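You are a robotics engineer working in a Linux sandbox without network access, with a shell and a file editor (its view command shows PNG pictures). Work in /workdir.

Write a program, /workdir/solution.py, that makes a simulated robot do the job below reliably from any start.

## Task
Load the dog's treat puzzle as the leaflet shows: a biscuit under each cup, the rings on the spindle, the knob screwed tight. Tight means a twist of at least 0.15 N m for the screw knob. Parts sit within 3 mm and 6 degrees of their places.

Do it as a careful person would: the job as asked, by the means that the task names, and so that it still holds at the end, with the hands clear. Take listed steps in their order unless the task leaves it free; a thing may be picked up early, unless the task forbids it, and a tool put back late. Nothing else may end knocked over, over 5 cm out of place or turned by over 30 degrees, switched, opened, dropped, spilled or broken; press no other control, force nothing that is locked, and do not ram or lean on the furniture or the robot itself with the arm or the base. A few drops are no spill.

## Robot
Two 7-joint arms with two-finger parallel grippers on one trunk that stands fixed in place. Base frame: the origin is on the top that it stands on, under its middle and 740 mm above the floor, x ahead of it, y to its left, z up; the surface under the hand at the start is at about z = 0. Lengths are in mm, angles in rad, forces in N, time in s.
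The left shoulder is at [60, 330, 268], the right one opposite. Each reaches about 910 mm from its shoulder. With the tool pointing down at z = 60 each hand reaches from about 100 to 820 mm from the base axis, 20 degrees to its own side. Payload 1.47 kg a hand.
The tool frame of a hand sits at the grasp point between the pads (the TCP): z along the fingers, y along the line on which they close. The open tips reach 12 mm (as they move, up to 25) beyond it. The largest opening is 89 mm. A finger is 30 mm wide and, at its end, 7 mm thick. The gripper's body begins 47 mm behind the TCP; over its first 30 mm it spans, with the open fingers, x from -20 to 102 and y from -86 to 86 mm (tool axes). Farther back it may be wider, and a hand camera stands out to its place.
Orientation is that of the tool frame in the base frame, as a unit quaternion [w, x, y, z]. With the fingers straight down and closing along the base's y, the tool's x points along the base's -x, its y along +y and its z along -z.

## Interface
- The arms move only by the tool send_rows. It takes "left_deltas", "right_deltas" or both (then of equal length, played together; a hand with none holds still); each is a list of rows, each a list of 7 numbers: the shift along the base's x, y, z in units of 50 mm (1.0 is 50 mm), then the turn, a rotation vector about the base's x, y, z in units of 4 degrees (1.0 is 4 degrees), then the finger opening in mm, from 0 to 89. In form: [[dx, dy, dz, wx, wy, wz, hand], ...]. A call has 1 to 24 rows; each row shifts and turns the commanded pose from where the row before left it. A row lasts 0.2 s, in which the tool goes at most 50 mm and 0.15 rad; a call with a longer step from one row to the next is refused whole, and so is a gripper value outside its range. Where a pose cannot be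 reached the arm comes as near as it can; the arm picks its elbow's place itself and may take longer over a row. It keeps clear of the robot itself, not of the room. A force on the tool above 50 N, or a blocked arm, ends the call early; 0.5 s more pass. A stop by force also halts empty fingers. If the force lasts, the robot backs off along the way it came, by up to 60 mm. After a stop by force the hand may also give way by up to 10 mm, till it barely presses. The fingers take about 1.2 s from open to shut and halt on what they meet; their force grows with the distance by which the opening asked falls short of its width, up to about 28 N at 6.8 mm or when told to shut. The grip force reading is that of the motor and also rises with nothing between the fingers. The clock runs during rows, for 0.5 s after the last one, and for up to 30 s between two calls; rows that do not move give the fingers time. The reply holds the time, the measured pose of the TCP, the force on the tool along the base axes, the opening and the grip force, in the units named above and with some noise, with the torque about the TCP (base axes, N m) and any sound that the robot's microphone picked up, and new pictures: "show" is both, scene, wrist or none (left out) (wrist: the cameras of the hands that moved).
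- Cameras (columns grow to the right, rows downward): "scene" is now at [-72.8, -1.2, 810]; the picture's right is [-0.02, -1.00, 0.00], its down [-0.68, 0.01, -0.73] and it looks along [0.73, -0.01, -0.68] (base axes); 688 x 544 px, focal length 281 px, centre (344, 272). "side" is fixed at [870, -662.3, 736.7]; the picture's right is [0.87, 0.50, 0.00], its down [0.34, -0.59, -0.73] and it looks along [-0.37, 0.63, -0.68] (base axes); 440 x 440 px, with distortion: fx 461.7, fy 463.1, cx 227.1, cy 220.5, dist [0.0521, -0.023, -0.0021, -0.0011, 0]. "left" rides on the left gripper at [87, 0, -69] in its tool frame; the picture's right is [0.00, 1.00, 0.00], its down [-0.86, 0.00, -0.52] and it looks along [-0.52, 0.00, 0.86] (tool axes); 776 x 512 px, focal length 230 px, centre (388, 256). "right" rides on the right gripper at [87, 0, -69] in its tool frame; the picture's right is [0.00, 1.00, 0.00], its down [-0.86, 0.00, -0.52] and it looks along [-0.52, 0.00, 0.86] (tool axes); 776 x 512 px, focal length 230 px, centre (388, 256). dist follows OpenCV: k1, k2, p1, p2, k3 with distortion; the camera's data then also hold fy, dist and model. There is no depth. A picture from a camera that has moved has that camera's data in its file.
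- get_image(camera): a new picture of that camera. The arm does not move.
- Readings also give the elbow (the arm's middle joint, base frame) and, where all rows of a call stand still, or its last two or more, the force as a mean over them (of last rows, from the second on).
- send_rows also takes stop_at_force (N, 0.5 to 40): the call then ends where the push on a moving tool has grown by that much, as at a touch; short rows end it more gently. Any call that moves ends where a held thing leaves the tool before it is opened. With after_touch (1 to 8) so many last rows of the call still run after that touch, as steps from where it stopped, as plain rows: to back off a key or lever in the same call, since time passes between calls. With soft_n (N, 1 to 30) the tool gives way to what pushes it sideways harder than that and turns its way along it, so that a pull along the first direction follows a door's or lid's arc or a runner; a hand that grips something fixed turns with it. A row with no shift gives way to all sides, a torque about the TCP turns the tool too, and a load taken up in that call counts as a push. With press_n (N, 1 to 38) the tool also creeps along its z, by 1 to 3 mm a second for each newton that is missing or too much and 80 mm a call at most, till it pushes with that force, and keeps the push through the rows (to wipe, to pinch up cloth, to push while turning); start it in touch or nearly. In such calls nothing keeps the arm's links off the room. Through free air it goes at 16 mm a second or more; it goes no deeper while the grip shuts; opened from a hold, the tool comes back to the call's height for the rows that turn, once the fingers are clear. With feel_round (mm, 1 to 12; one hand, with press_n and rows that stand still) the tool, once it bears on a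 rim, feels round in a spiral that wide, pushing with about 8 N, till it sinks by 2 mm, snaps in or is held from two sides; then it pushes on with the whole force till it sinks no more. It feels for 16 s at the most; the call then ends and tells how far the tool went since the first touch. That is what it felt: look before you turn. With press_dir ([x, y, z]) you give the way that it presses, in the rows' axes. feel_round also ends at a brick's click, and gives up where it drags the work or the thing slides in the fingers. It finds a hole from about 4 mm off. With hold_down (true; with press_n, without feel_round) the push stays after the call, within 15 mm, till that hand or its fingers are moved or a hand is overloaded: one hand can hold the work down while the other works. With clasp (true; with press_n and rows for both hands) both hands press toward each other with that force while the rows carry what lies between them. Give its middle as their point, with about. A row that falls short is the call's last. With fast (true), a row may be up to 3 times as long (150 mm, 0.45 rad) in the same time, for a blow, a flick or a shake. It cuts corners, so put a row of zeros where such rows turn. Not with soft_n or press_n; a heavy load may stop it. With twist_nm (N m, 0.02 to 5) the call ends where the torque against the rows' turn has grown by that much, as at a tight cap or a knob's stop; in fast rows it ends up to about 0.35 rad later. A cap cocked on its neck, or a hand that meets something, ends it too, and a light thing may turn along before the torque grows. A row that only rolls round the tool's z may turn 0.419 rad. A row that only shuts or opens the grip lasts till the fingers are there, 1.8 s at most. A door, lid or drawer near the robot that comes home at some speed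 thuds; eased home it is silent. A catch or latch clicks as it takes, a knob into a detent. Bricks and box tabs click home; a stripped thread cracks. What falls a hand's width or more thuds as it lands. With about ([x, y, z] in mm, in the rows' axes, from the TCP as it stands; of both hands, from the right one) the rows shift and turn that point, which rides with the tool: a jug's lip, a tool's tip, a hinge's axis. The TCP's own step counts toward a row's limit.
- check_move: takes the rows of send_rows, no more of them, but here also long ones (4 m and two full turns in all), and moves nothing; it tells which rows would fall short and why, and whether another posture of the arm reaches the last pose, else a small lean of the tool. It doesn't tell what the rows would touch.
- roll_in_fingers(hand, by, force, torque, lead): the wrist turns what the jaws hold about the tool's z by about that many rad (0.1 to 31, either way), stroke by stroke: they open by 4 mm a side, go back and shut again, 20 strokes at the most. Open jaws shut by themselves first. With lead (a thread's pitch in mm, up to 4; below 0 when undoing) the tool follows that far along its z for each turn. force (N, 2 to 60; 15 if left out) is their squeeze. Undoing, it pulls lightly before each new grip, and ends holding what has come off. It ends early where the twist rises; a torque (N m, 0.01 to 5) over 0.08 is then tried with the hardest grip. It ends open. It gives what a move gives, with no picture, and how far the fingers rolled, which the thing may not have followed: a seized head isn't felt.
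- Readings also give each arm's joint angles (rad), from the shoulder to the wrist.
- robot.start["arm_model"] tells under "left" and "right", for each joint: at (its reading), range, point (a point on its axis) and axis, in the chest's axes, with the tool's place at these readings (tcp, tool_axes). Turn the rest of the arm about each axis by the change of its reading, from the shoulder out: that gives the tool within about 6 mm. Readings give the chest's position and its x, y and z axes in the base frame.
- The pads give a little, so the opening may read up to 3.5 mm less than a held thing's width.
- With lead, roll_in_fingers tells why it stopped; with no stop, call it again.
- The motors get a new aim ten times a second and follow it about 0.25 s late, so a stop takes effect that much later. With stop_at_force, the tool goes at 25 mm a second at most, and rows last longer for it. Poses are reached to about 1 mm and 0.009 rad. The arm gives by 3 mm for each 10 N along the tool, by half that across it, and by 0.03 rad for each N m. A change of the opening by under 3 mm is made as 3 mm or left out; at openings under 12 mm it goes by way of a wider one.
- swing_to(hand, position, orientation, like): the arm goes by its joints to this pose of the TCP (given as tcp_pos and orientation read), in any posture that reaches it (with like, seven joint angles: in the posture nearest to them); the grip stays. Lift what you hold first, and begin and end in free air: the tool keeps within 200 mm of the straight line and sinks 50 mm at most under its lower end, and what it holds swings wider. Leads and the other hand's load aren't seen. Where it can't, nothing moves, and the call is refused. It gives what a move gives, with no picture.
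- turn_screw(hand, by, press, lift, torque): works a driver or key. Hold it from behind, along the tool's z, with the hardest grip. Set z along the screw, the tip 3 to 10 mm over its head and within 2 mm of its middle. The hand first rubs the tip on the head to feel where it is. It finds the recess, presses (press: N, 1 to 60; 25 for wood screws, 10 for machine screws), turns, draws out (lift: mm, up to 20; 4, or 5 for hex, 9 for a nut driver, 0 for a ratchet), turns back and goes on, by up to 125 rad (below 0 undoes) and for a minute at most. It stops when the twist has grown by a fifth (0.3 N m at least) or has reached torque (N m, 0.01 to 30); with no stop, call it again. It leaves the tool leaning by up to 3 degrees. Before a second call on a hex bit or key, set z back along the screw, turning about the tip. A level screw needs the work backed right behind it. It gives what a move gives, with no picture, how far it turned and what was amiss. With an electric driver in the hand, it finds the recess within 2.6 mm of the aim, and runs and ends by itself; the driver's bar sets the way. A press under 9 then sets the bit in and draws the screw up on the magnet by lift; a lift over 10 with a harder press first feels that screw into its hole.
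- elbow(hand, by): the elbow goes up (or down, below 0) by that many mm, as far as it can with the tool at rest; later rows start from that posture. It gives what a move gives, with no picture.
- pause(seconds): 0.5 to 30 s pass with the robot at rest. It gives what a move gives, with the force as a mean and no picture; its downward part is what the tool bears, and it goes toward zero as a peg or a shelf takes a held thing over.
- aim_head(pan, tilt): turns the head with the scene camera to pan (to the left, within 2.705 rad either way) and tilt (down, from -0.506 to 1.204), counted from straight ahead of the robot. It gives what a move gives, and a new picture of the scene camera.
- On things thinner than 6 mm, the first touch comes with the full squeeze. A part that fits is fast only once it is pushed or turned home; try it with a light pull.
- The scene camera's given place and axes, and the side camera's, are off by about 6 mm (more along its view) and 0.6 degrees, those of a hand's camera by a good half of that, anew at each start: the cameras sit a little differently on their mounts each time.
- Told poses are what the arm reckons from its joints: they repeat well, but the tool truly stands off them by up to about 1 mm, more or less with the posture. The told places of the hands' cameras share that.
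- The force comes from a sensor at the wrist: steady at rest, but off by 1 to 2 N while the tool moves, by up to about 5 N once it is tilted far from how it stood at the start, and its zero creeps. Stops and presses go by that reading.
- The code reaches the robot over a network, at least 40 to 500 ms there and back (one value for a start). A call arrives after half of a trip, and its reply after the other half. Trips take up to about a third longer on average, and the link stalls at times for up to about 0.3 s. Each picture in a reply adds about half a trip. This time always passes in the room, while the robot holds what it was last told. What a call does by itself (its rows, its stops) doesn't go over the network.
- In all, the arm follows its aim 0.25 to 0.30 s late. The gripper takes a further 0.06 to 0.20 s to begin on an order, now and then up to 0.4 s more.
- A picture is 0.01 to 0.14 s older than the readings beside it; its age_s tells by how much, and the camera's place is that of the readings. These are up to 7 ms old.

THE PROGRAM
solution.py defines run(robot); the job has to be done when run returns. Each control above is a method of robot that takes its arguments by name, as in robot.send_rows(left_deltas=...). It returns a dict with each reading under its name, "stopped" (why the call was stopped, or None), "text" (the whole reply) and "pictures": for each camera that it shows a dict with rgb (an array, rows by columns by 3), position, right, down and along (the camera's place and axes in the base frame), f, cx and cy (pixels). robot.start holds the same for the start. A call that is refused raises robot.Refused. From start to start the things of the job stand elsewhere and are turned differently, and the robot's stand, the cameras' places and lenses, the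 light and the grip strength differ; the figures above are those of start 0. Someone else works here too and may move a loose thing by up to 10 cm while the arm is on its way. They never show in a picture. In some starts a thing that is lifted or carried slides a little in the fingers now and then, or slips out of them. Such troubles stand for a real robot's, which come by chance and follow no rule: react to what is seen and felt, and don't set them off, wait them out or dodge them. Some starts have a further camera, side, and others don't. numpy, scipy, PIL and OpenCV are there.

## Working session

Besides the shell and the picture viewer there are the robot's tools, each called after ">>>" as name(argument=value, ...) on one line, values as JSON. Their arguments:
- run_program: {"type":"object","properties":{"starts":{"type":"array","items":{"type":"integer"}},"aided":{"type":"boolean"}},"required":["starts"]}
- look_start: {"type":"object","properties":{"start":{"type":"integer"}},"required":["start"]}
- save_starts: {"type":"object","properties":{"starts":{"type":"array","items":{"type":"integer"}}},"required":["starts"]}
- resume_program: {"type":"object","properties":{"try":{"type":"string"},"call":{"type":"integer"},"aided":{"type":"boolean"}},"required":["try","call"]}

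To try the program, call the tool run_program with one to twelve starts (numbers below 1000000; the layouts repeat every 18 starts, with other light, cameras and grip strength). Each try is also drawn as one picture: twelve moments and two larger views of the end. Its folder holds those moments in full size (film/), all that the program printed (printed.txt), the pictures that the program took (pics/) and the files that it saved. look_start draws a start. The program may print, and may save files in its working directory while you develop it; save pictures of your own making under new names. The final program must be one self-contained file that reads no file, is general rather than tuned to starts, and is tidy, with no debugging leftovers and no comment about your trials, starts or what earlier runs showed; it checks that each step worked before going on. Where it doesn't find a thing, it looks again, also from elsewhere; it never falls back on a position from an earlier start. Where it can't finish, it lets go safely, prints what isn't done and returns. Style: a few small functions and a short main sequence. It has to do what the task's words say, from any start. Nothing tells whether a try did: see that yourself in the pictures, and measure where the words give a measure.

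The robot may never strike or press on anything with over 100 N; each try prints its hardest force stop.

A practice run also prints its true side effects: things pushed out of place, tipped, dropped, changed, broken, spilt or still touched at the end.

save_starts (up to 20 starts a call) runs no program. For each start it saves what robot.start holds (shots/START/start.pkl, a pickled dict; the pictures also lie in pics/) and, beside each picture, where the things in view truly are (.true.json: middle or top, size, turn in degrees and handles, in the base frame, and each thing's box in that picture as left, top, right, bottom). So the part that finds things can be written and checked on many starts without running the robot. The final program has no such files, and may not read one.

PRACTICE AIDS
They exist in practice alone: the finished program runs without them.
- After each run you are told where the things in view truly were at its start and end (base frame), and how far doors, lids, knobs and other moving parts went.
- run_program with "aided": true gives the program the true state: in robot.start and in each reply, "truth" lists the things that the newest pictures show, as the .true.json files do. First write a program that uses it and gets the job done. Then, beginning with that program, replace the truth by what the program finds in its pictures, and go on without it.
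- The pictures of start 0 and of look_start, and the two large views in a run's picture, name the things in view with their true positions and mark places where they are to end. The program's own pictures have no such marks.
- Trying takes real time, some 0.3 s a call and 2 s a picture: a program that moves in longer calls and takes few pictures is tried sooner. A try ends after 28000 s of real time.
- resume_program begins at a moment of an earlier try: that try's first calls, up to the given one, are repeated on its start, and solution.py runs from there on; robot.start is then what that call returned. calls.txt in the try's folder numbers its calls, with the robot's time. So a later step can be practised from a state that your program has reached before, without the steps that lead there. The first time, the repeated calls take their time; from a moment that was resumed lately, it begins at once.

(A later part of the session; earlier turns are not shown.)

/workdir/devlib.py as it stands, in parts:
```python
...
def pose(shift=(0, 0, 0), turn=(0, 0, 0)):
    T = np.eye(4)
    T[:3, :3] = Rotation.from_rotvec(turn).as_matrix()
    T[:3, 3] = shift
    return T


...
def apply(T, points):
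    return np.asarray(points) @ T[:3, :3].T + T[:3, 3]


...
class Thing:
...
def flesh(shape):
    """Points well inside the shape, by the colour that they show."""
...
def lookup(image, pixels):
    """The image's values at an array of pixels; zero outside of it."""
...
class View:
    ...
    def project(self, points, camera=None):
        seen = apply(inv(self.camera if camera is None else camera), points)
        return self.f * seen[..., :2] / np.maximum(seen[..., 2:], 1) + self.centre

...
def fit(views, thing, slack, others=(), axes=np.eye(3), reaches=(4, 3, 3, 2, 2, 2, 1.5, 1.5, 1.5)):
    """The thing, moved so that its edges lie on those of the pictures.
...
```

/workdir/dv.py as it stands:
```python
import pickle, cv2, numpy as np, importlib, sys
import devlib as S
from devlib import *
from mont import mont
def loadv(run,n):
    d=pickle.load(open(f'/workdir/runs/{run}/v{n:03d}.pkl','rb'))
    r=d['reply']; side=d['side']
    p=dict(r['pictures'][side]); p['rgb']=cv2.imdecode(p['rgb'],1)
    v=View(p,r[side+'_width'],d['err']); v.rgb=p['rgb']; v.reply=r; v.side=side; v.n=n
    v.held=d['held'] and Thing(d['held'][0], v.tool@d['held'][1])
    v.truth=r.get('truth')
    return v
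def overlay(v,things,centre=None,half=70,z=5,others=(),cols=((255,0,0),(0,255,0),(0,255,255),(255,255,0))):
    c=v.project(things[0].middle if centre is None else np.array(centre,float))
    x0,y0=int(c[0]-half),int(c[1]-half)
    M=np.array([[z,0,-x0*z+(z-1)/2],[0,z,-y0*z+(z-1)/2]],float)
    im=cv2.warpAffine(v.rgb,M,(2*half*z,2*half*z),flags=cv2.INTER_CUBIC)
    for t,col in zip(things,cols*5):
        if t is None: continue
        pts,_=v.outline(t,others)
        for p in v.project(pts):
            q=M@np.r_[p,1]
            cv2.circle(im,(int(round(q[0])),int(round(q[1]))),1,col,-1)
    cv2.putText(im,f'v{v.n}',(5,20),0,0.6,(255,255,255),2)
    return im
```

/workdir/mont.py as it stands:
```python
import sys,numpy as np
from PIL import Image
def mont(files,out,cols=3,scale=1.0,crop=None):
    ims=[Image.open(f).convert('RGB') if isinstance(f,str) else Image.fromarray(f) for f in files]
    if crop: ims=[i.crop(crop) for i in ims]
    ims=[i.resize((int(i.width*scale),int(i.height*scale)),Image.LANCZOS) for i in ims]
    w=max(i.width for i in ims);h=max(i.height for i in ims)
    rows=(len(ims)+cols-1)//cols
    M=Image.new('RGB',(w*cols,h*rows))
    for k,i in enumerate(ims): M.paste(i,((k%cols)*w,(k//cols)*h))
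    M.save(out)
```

View /workdir/view/a.png

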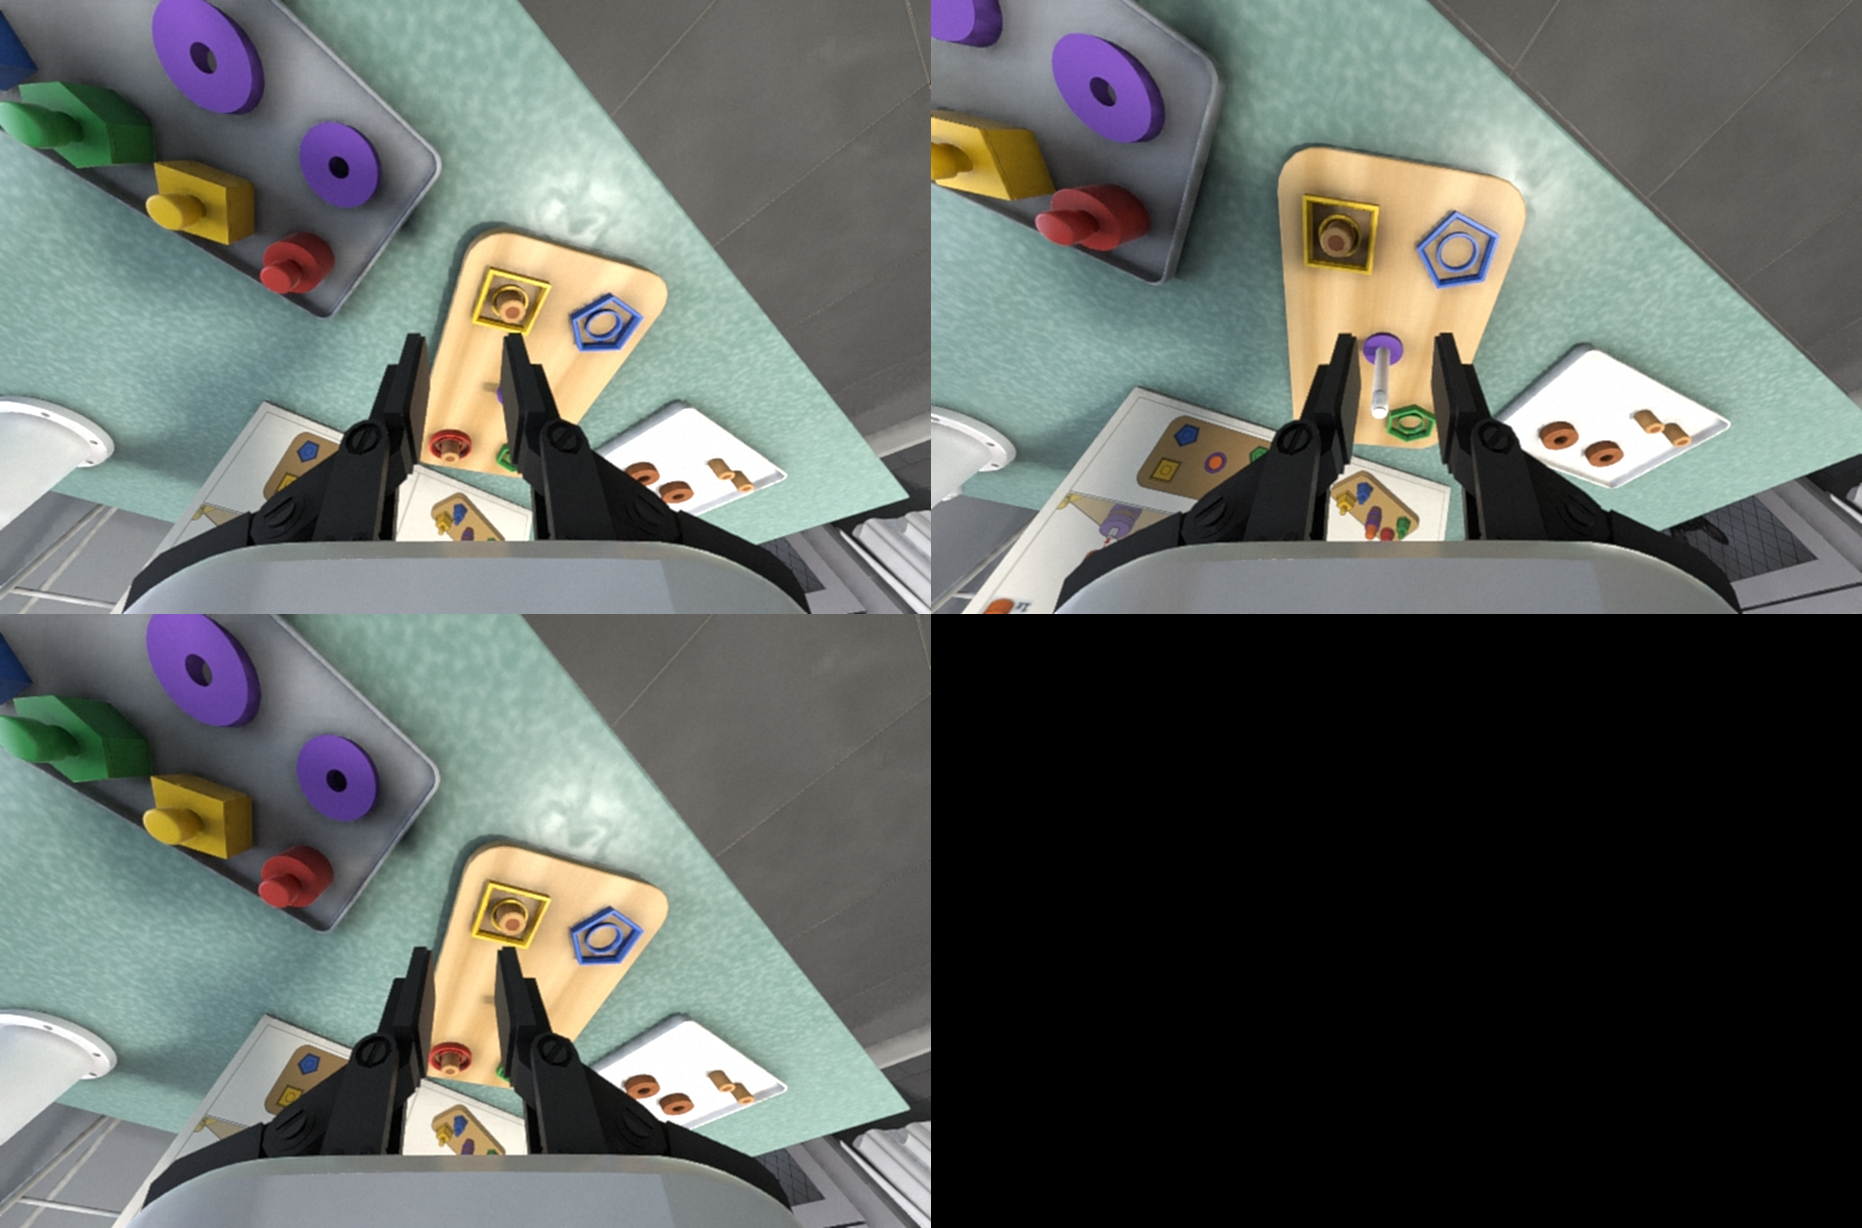

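View /workdir/view/b.png

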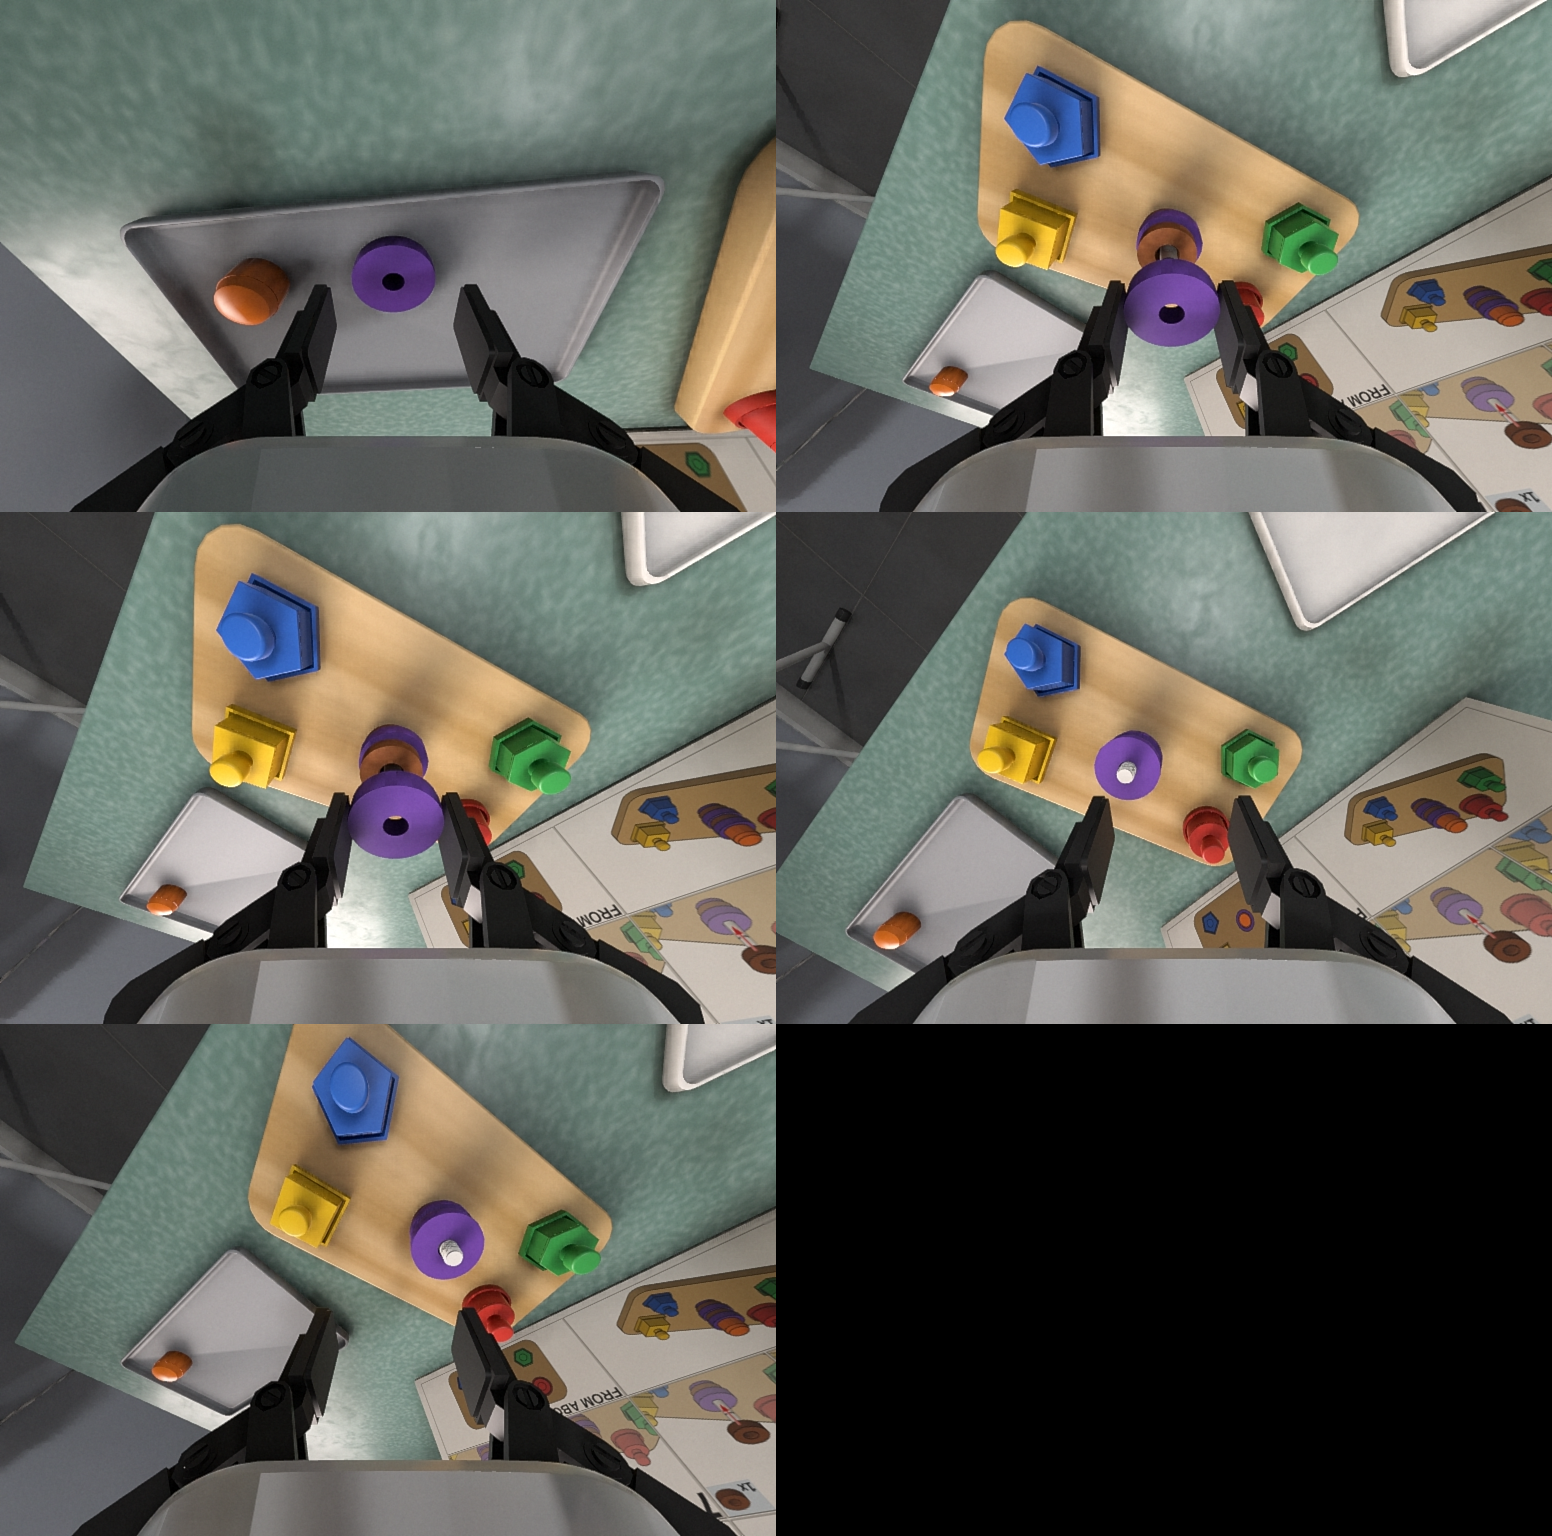

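```bash
cd /workdir && for s in 1 3 7 9 12 13 14 15 16 17; do echo "== $s"; awk '/^STEP/{k=$2" "$3} /^  grip/{printf "%s:%s/%s  ",substr(k,1,6),$2,$3} END{print ""}' runs/016_start$s/log.txt; done; for s in 1 3 7 9 12 13 14 15 16 17; do echo "== $s"; grep -E "felt|TROUBLE" runs/016_start$s/log.txt | cut -c1-150; done
```

```text
== 1
marrow:19.50/6.50  marrow:19.50/5.10  marrow:19.50/4.60  marrow:19.50/5.60  red cu:20.00/20.80  yellow:20.00/20.60  green :20.00/21.00  blue c:19.50/20.60  ring b:40.80/3.90  chew r:46.70/15.10  ring b:40.80/6.30  chew r:47.20/20.70  screw :36.00/24.20  
== 3
marrow:19.60/5.20  marrow:19.60/5.60  marrow:19.60/5.40  marrow:19.60/5.40  red cu:20.00/24.50  yellow:19.60/23.10  green :19.60/22.40  blue c:20.00/22.30  ring b:41.10/5.30  chew r:46.90/16.90  ring b:40.50/3.60  chew r:47.30/20.80  screw :36.10/25.70  
== 7
marrow:19.60/5.40  marrow:19.60/5.60  marrow:19.60/5.50  marrow:19.60/6.10  red cu:20.00/26.30  yellow:19.60/24.10  green :20.00/24.00  blue c:20.00/23.30  ring b:41.60/5.30  chew r:46.40/17.20  ring b:41.20/4.80  chew r:46.80/25.80  chew r:46.80/21.10  screw :36.00/24.00  
== 9
marrow:19.60/5.90  marrow:19.60/5.60  marrow:19.60/5.80  marrow:19.60/5.30  red cu:20.10/22.40  yellow:20.10/22.40  green :19.60/22.60  blue c:20.10/21.30  ring b:41.10/3.90  chew r:46.40/15.50  ring b:41.70/6.20  chew r:46.80/17.60  screw :36.00/26.40  
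== 12
marrow:19.60/5.20  marrow:19.60/4.40  marrow:19.60/4.60  marrow:19.60/4.70  red cu:19.60/21.70  yellow:19.60/19.10  green :19.60/19.10  blue c:20.00/19.20  ring b:41.60/4.60  chew r:46.10/14.20  ring b:41.60/5.00  chew r:47.20/13.70  
== 13
marrow:19.70/5.00  marrow:19.70/5.50  marrow:19.70/5.50  marrow:19.70/5.30  red cu:19.70/23.00  yellow:19.70/22.30  green :20.00/22.10  blue c:20.00/22.80  ring b:41.60/5.80  chew r:45.60/16.60  ring b:41.30/5.20  chew r:47.20/18.00  screw :35.90/25.40  
== 14
marrow:19.60/5.50  marrow:19.60/5.60  marrow:19.60/5.10  marrow:19.60/6.10  red cu:19.60/23.00  yellow:19.90/22.80  green :19.90/26.00  blue c:19.90/23.30  ring b:41.70/6.30  chew r:46.80/16.80  ring b:41.20/5.30  chew r:46.80/16.40  screw :36.10/26.40  
== 15
marrow:19.50/4.60  marrow:19.50/5.10  marrow:19.50/4.90  marrow:19.50/5.10  red cu:20.00/20.90  yellow:19.50/21.10  green :20.00/21.10  blue c:20.00/20.80  ring b:41.60/5.20  chew r:46.80/16.40  ring b:40.80/3.70  chew r:47.30/15.60  screw :35.90/23.80  
== 16
marrow:19.80/0.00  marrow:19.40/7.00  marrow:19.80/7.00  marrow:19.80/0.00  marrow:18.60/5.40  marrow:19.80/0.00  marrow:18.20/5.00  red cu:19.80/23.50  yellow:20.10/22.60  green :19.80/22.20  blue c:20.10/22.60  ring b:41.40/0.50  ring b:41.00/6.70  chew r:45.60/23.30  ring b:41.00/7.00  chew r:46.00/24.00  screw :36.10/25.70  
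== 17
marrow:19.50/6.00  marrow:19.50/6.60  marrow:19.50/6.40  marrow:19.50/6.40  red cu:19.50/21.40  yellow:19.50/18.80  green :20.00/21.50  blue c:20.00/19.90  ring b:41.30/4.20  chew r:46.10/20.20  ring b:40.30/6.90  chew r:46.70/20.70  screw :36.00/21.10  
== 1
  felt (stopped in row 2 (left hand): it sank and bears again, or is held from two sides; the commanded pose is now the measured one)
== 3
TROUBLE the marrow biscuit is not where it was [515.65 -282.59 67.44]
  felt ()
  felt (stopped in row 2 (left hand): it sank and bears again, or is held from two sides; the commanded pose is now the measured one)
  felt (stopped in row 2 (left hand): it sank and bears again, or is held from two sides; the commanded pose is now the measured one)
== 7
  felt (stopped in row 2 (left hand): it sank and bears again, or is held from two sides; the commanded pose is now the measured one)
  felt (stopped in row 2 (left hand): it sank and bears again, or is held from two sides; the commanded pose is now the measured one)
  felt (stopped in row 2 (left hand): it sank and bears again, or is held from two sides; the commanded pose is now the measured one)
  felt (stopped in row 2 (left hand): it sank and bears again, or is held from two sides; the commanded pose is now the measured one)
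TROUBLE the chew ring does not go in [548.19 -96.38 104.08]
  felt (stopped in row 2 (left hand): it sank and bears again, or is held from two sides; the commanded pose is now the measured one)
  felt (stopped in row 2 (left hand): it sank and bears again, or is held from two sides; the commanded pose is now the measured one)
== 9
== 12
  felt ()
  felt (stopped in row 2 (left hand): it sank and bears again, or is held from two sides; the commanded pose is now the measured one)
  felt (stopped in row 2 (left hand): it sank and bears again, or is held from two sides; the commanded pose is now the measured one)
== 13
  felt (stopped in row 2 (left hand): it sank and bears again, or is held from two sides; the commanded pose is now the measured one)
== 14
TROUBLE the chew ring is not where it was [570.89 138.43 55.42]
  felt (stopped in row 2 (left hand): it sank and bears again, or is held from two sides; the commanded pose is now the measured one)
  felt (stopped in row 2 (left hand): it sank and bears again, or is held from two sides; the commanded pose is now the measured one)
== 15
== 16
TROUBLE the fingers missed the marrow biscuit [568.36 -279.02 38.00]
TROUBLE the fingers missed the marrow biscuit [579.06 -427.52 38.10]
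TROUBLE the fingers missed the marrow biscuit [574.16 -378.92 38.60]
TROUBLE the fingers missed the ring biscuit [502.86 -397.92 30.40]
  felt (stopped in row 2 (left hand): it sank and bears again, or is held from two sides; the commanded pose is now the measured one)
== 17
TROUBLE the marrow biscuit has slipped out [646.11 -106.97 66.62]
TROUBLE the blue cup is not where it was [496.31 319.71 90.23]
  felt (stopped in row 2 (left hand): it sank and bears again, or is held from two sides; the commanded pose is now the measured one)
```

```bash
cd /workdir && cat > t_a.py <<'E'
from dv import *
for n in (24,25,17,18):
    v=loadv('016_start8',n)
    t=[t for t in v.truth if 'marrow' in t['name'] and t['centre'][2]>25]
    hsv=cv2.cvtColor(cv2.GaussianBlur(v.rgb.astype(np.float32)/255,(0,0),1),cv2.COLOR_RGB2HSV)
    for q in t:
        th=Thing('marrow biscuit',pose(np.array(q['centre'])-(0,0,10)))
        th=fit([v],th,(3,3,1,.1,.1,1))
        for c,p in flesh(th.shape).items():
            p=apply(th.T,p)
            print(n,q['centre'],c,lookup(hsv,v.project(p)).mean(0),lookup(v.colours[c],v.project(p)).mean())
E
python3 t_a.py
```

```text
24 [557.0, 33.0, 31.0] tan [30.31  0.56  0.75] 0.9999998
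24 [557.0, 33.0, 31.0] brown [24.12  0.61  0.72] 0.9493014
24 [377.0, -46.0, 31.0] tan [26.15  0.55  0.6 ] 0.99562377
24 [377.0, -46.0, 31.0] brown [27.85  0.57  0.79] 0.5943099
25 [557.0, 33.0, 31.0] tan [29.94  0.53  0.44] 1.0
25 [557.0, 33.0, 31.0] brown [23.39  0.59  0.38] 0.990849
25 [377.0, -46.0, 31.0] tan [204.79   0.09   0.05] 0.0
25 [377.0, -46.0, 31.0] brown [194.14   0.08   0.02] 0.0
17 [377.0, -46.0, 31.0] tan [29.23  0.54  0.58] 1.0
17 [377.0, -46.0, 31.0] brown [23.06  0.6   0.45] 0.9917469
18 [377.0, -46.0, 31.0] tan [28.46  0.54  0.72] 0.9999997
18 [377.0, -46.0, 31.0] brown [23.83  0.61  0.69] 0.9561186
```

```bash
cd /workdir && grep -E "STEP|squeeze|  grip|TROUBLE" runs/016_start16/log.txt | cut -c1-150 | head -90; grep -h squeeze runs/016_start{1,3,9,17}/log.txt | tr '\n' ';' | sed 's/   squeeze//g'
```

```text
STEP marrow biscuit (-98 42 20.60) 0 t 76.80 j1 (0.48 0.56)
   squeeze 17.30 19.80 7.50
   squeeze 15.80 19.80 14.50
   squeeze 14.30 19.80 16.70
   squeeze 12.80 18.60 27.50
  grip 19.80 0.00 [0.63 0.00 34.07] (0.30 -0.20 0.20)
TROUBLE the fingers missed the marrow biscuit [568.36 -279.02 38.00]
STEP marrow biscuit (-98 42 20.60) 1 t 126.00 j1 (0.48 1.02)
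   squeeze 17.30 19.40 7.00
  grip 19.40 7.00 [-0.84 0.00 35.64] (0.10 0.10 0.30)
STEP marrow biscuit (98 42 20.60) 0 t 176.10 j1 (0.48 0.95)
   squeeze 17.30 19.80 7.00
  grip 19.80 7.00 [1.53 0.00 36.92] (0.40 -0.30 -0.20)
STEP marrow biscuit (-98 -42 20.60) 0 t 224.20 j1 (0.48 0.82)
   squeeze 17.30 19.80 8.30
   squeeze 15.80 19.80 14.90
   squeeze 14.30 19.80 16.40
   squeeze 12.80 18.20 17.40
  grip 19.80 0.00 [0.27 0.00 34.20] (0.20 -0.40 0.40)
TROUBLE the fingers missed the marrow biscuit [579.06 -427.52 38.10]
STEP marrow biscuit (-98 -42 20.60) 1 t 276.40 j1 (0.48 0.95)
   squeeze 17.30 18.60 5.40
  grip 18.60 5.40 [-0.93 0.00 34.36] (0.20 -0.30 0.40)
STEP marrow biscuit (98 -42 20.60) 0 t 326.30 j1 (0.48 0.64)
   squeeze 17.30 19.80 8.00
   squeeze 15.80 19.40 15.00
   squeeze 14.30 19.40 16.90
   squeeze 12.80 18.20 17.50
  grip 19.80 0.00 [1.26 0.00 34.57] (0.10 -0.40 0.10)
TROUBLE the fingers missed the marrow biscuit [574.16 -378.92 38.60]
STEP marrow biscuit (98 -42 20.60) 1 t 374.50 j1 (0.48 0.65)
   squeeze 17.30 18.20 5.00
  grip 18.20 5.00 [0.80 0.00 34.35] (0.60 -0.30 0.80)
STEP red cup (-98 42 20.60) 0 t 421.80 j1 (0.48 0.64)
  grip 19.80 23.50 [-0.46 0.00 54.78] (0.30 -0.50 0.60)
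STEP yellow cup (98 42 20.60) 0 t 474.80 j1 (0.99 0.32)
  grip 20.10 22.60 [0.20 0.00 56.18] (0.40 -0.10 0.70)
STEP green cup (-98 -42 20.60) 0 t 516.50 j1 (0.84 0.32)
  grip 19.80 22.20 [0.85 0.00 54.56] (0.30 -0.20 0.40)
STEP blue cup (98 -42 20.60) 0 t 564.90 j1 (0.98 0.32)
  grip 20.10 22.60 [-0.54 0.00 56.21] (0.40 -0.30 0.50)
STEP ring biscuit (0 0 26.50) 0 t 614.20 j1 (0.75 0.32)
   squeeze 39.30 41.00 7.90
   squeeze 37.80 41.00 13.90
   squeeze 36.30 40.70 17.00
   squeeze 34.80 40.30 24.90
  grip 41.40 0.50 [1.14 0.00 26.90] (0.60 -0.60 0.30)
TROUBLE the fingers missed the ring biscuit [502.86 -397.92 30.40]
STEP ring biscuit (0 0 26.50) 1 t 666.80 j1 (0.45 0.73)
   squeeze 39.30 41.00 6.70
  grip 41.00 6.70 [0.53 0.00 25.34] (0.40 -0.20 2.80)
STEP chew ring (0 0 38.50) 0 t 726.90 j1 (0.45 0.72)
  grip 45.60 23.30 [4.69 0.00 24.08] (0.30 -0.50 0.80)
STEP ring biscuit (0 0 50.50) 0 t 790.10 j1 (0.89 0.31)
   squeeze 39.30 41.00 7.00
  grip 41.00 7.00 [-0.60 0.00 24.91] (0.10 -0.50 0.40)
STEP chew ring (0 0 62.50) 0 t 851.70 j1 (0.51 0.69)
  grip 46.00 24.00 [-0.15 0.00 25.01] (-0.60 0.80 4.20)
STEP screw knob (0 0 74.50) 0 t 912.10 j1 (0.89 0.27)
  grip 36.10 25.70 [-0.47 0.00 27.41] (0.60 -0.10 1.00)
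 17.30 19.50 6.50; 17.30 19.50 5.10; 17.30 19.50 4.60; 17.30 19.50 5.60; 39.30 40.80 3.90; 39.30 41.30 3.00; 37.80 40.80 6.30; 17.30 19.60 5.20; 17.30 19.60 5.60; 17.30 19.60 5.40; 17.30 19.60 5.40; 39.30 41.10 5.30; 39.30 40.50 3.60; 17.30 19.60 5.90; 17.30 19.60 5.60; 17.30 19.60 5.80; 17.30 19.60 5.30; 39.30 41.10 3.90; 39.30 41.70 6.20; 17.30 19.50 6.00; 17.30 19.50 6.60; 17.30 19.50 6.40; 17.30 19.50 6.40; 39.30 41.30 4.20; 39.30 40.80 3.40; 37.80 40.30 6.90;
```

```bash
cd /workdir && grep -n -B8 -A22 "slipped" runs/016_start17/log.txt | cut -c1-200; cat runs/016_start11/log.txt runs/016_start11/printed.txt; cat runs/016_start11/calls.txt
```

```text
100-   tray v35 treat tray [558.60 -379.30 0.00] 0.00 0.86
101-  plan 0.03 right [170.00 0.00] (0.00 14.00) gap 22.74
102-  pre v37 [604.59 -372.19 4.01] [-0.10 -0.04 -0.51] like 0.67 TRUE [0.41 -0.81 -0.01] tilt 0
103-   squeeze 17.30 19.50 6.40
104-  grip 19.50 6.40 [-0.09 0.00 35.60] (-0.30 0.00 0.10)
105-   held v38 [0.00 -0.16 0.10] [-0.03 -0.07 -0.00] like 0.41 0.41 w 19.50 6.90 TRUE [0.84 0.99 -0.09] tilt 0
106-   board v38 [548.95 -64.29 0.10] [-0.01 0.08 0.08] like 0.77
107-   off [-0.06 0.37 -13.32] [-0.09 0.33 -0.00]
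108:TROUBLE the marrow biscuit has slipped out [646.11 -106.97 66.62]
109-   TRUTH marrow biscuit (453.00 -23.00 31.00) 82.00 0
110-   TRUTH marrow biscuit (648.00 -23.00 31.00) 72.00 0
111-   TRUTH marrow biscuit (646.00 -107.00 31.00) 100.00 0
112-   TRUTH marrow biscuit (451.00 -106.00 31.00) 67.00 0
113-   board v39 [549.41 -64.21 0.24] [0.02 0.02 -0.03] like 0.74
114-   locate (v39 v40) marrow biscuit [645.74 -106.25 21.41] moved [-1.35 0.74 0.61] tilt 0.47 like (0.60 0.70) TRUE [0.33 -0.70 -0.41] tilt 0
115-  check [-1.42 0.70 0.61] 0.47
116-STEP red cup (-98 42 20.60) 0 t 292.50 j1 (0.53 0.51)
117-   locate (v41 v42) red cup [488.67 50.98 -0.44] moved [0.61 -0.68 -0.15] tilt 1.36 like (0.68 0.68) TRUE [0.07 -1.48 0.45] tilt 0
118-   tray v41 parts tray [540.00 222.60 0.00] 0.50 0.51
119-  plan 0.28 left [105.00 0.00] (0.00 14.00) gap 13.97
120-  pre v43 [488.38 51.14 -1.07] [-0.51 -0.18 -0.17] like 0.66 TRUE [0.61 -1.15 1.07] tilt 0
121-  grip 19.50 21.40 [-0.63 0.00 55.00] (0.30 -0.40 -0.10)
122-   held v44 [0.01 0.16 -0.22] [-0.14 -0.20 -0.02] like 0.63 0.63 w 19.50 21.70 TRUE [1.22 -0.19 -1.14] tilt 0
123-   board v44 [549.08 -64.53 -1.54] [0.19 0.10 -0.16] like 0.60
124-   off [-0.51 -0.15 -23.48] [-0.25 -0.11 0.00]
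125-   held v45 [0.00 0.30 -0.40] [-0.14 -0.43 -0.02] like 0.60 0.60 w 19.50 21.70 TRUE [1.87 -0.08 -1.36] tilt 0
126-   board v45 [548.40 -65.50 0.10] [0.08 -0.02 0.28] like 0.85
127-   off [-0.81 -1.35 2.10] [0.25 0.36 0.00]
128-   held v46 [0.00 0.11 -0.25] [-0.09 -0.26 -0.01] like 0.61 0.61 w 19.50 21.40 TRUE [1.62 -1.04 -1.50] tilt 0
129-   board v46 [548.12 -65.52 0.07] [0.08 0.00 -0.02] like 0.87
130-   off [0.18 -0.47 0.24] [0.22 -0.15 -0.00]
END 8.70
Stopped, as the right arm fell short. Not done: marrow biscuit, marrow biscuit, marrow biscuit, marrow biscuit, red cup, yellow cup, green cup, blue cup, ring biscuit, chew ring, ring biscuit, chew ring, screw knob, the knob checked tight.
While clearing the hands: the right arm fell short.
1 3.0 s send_rows
2 3.9 s send_rows
3 8.7 s send_rows
4 9.8 s send_rows
```

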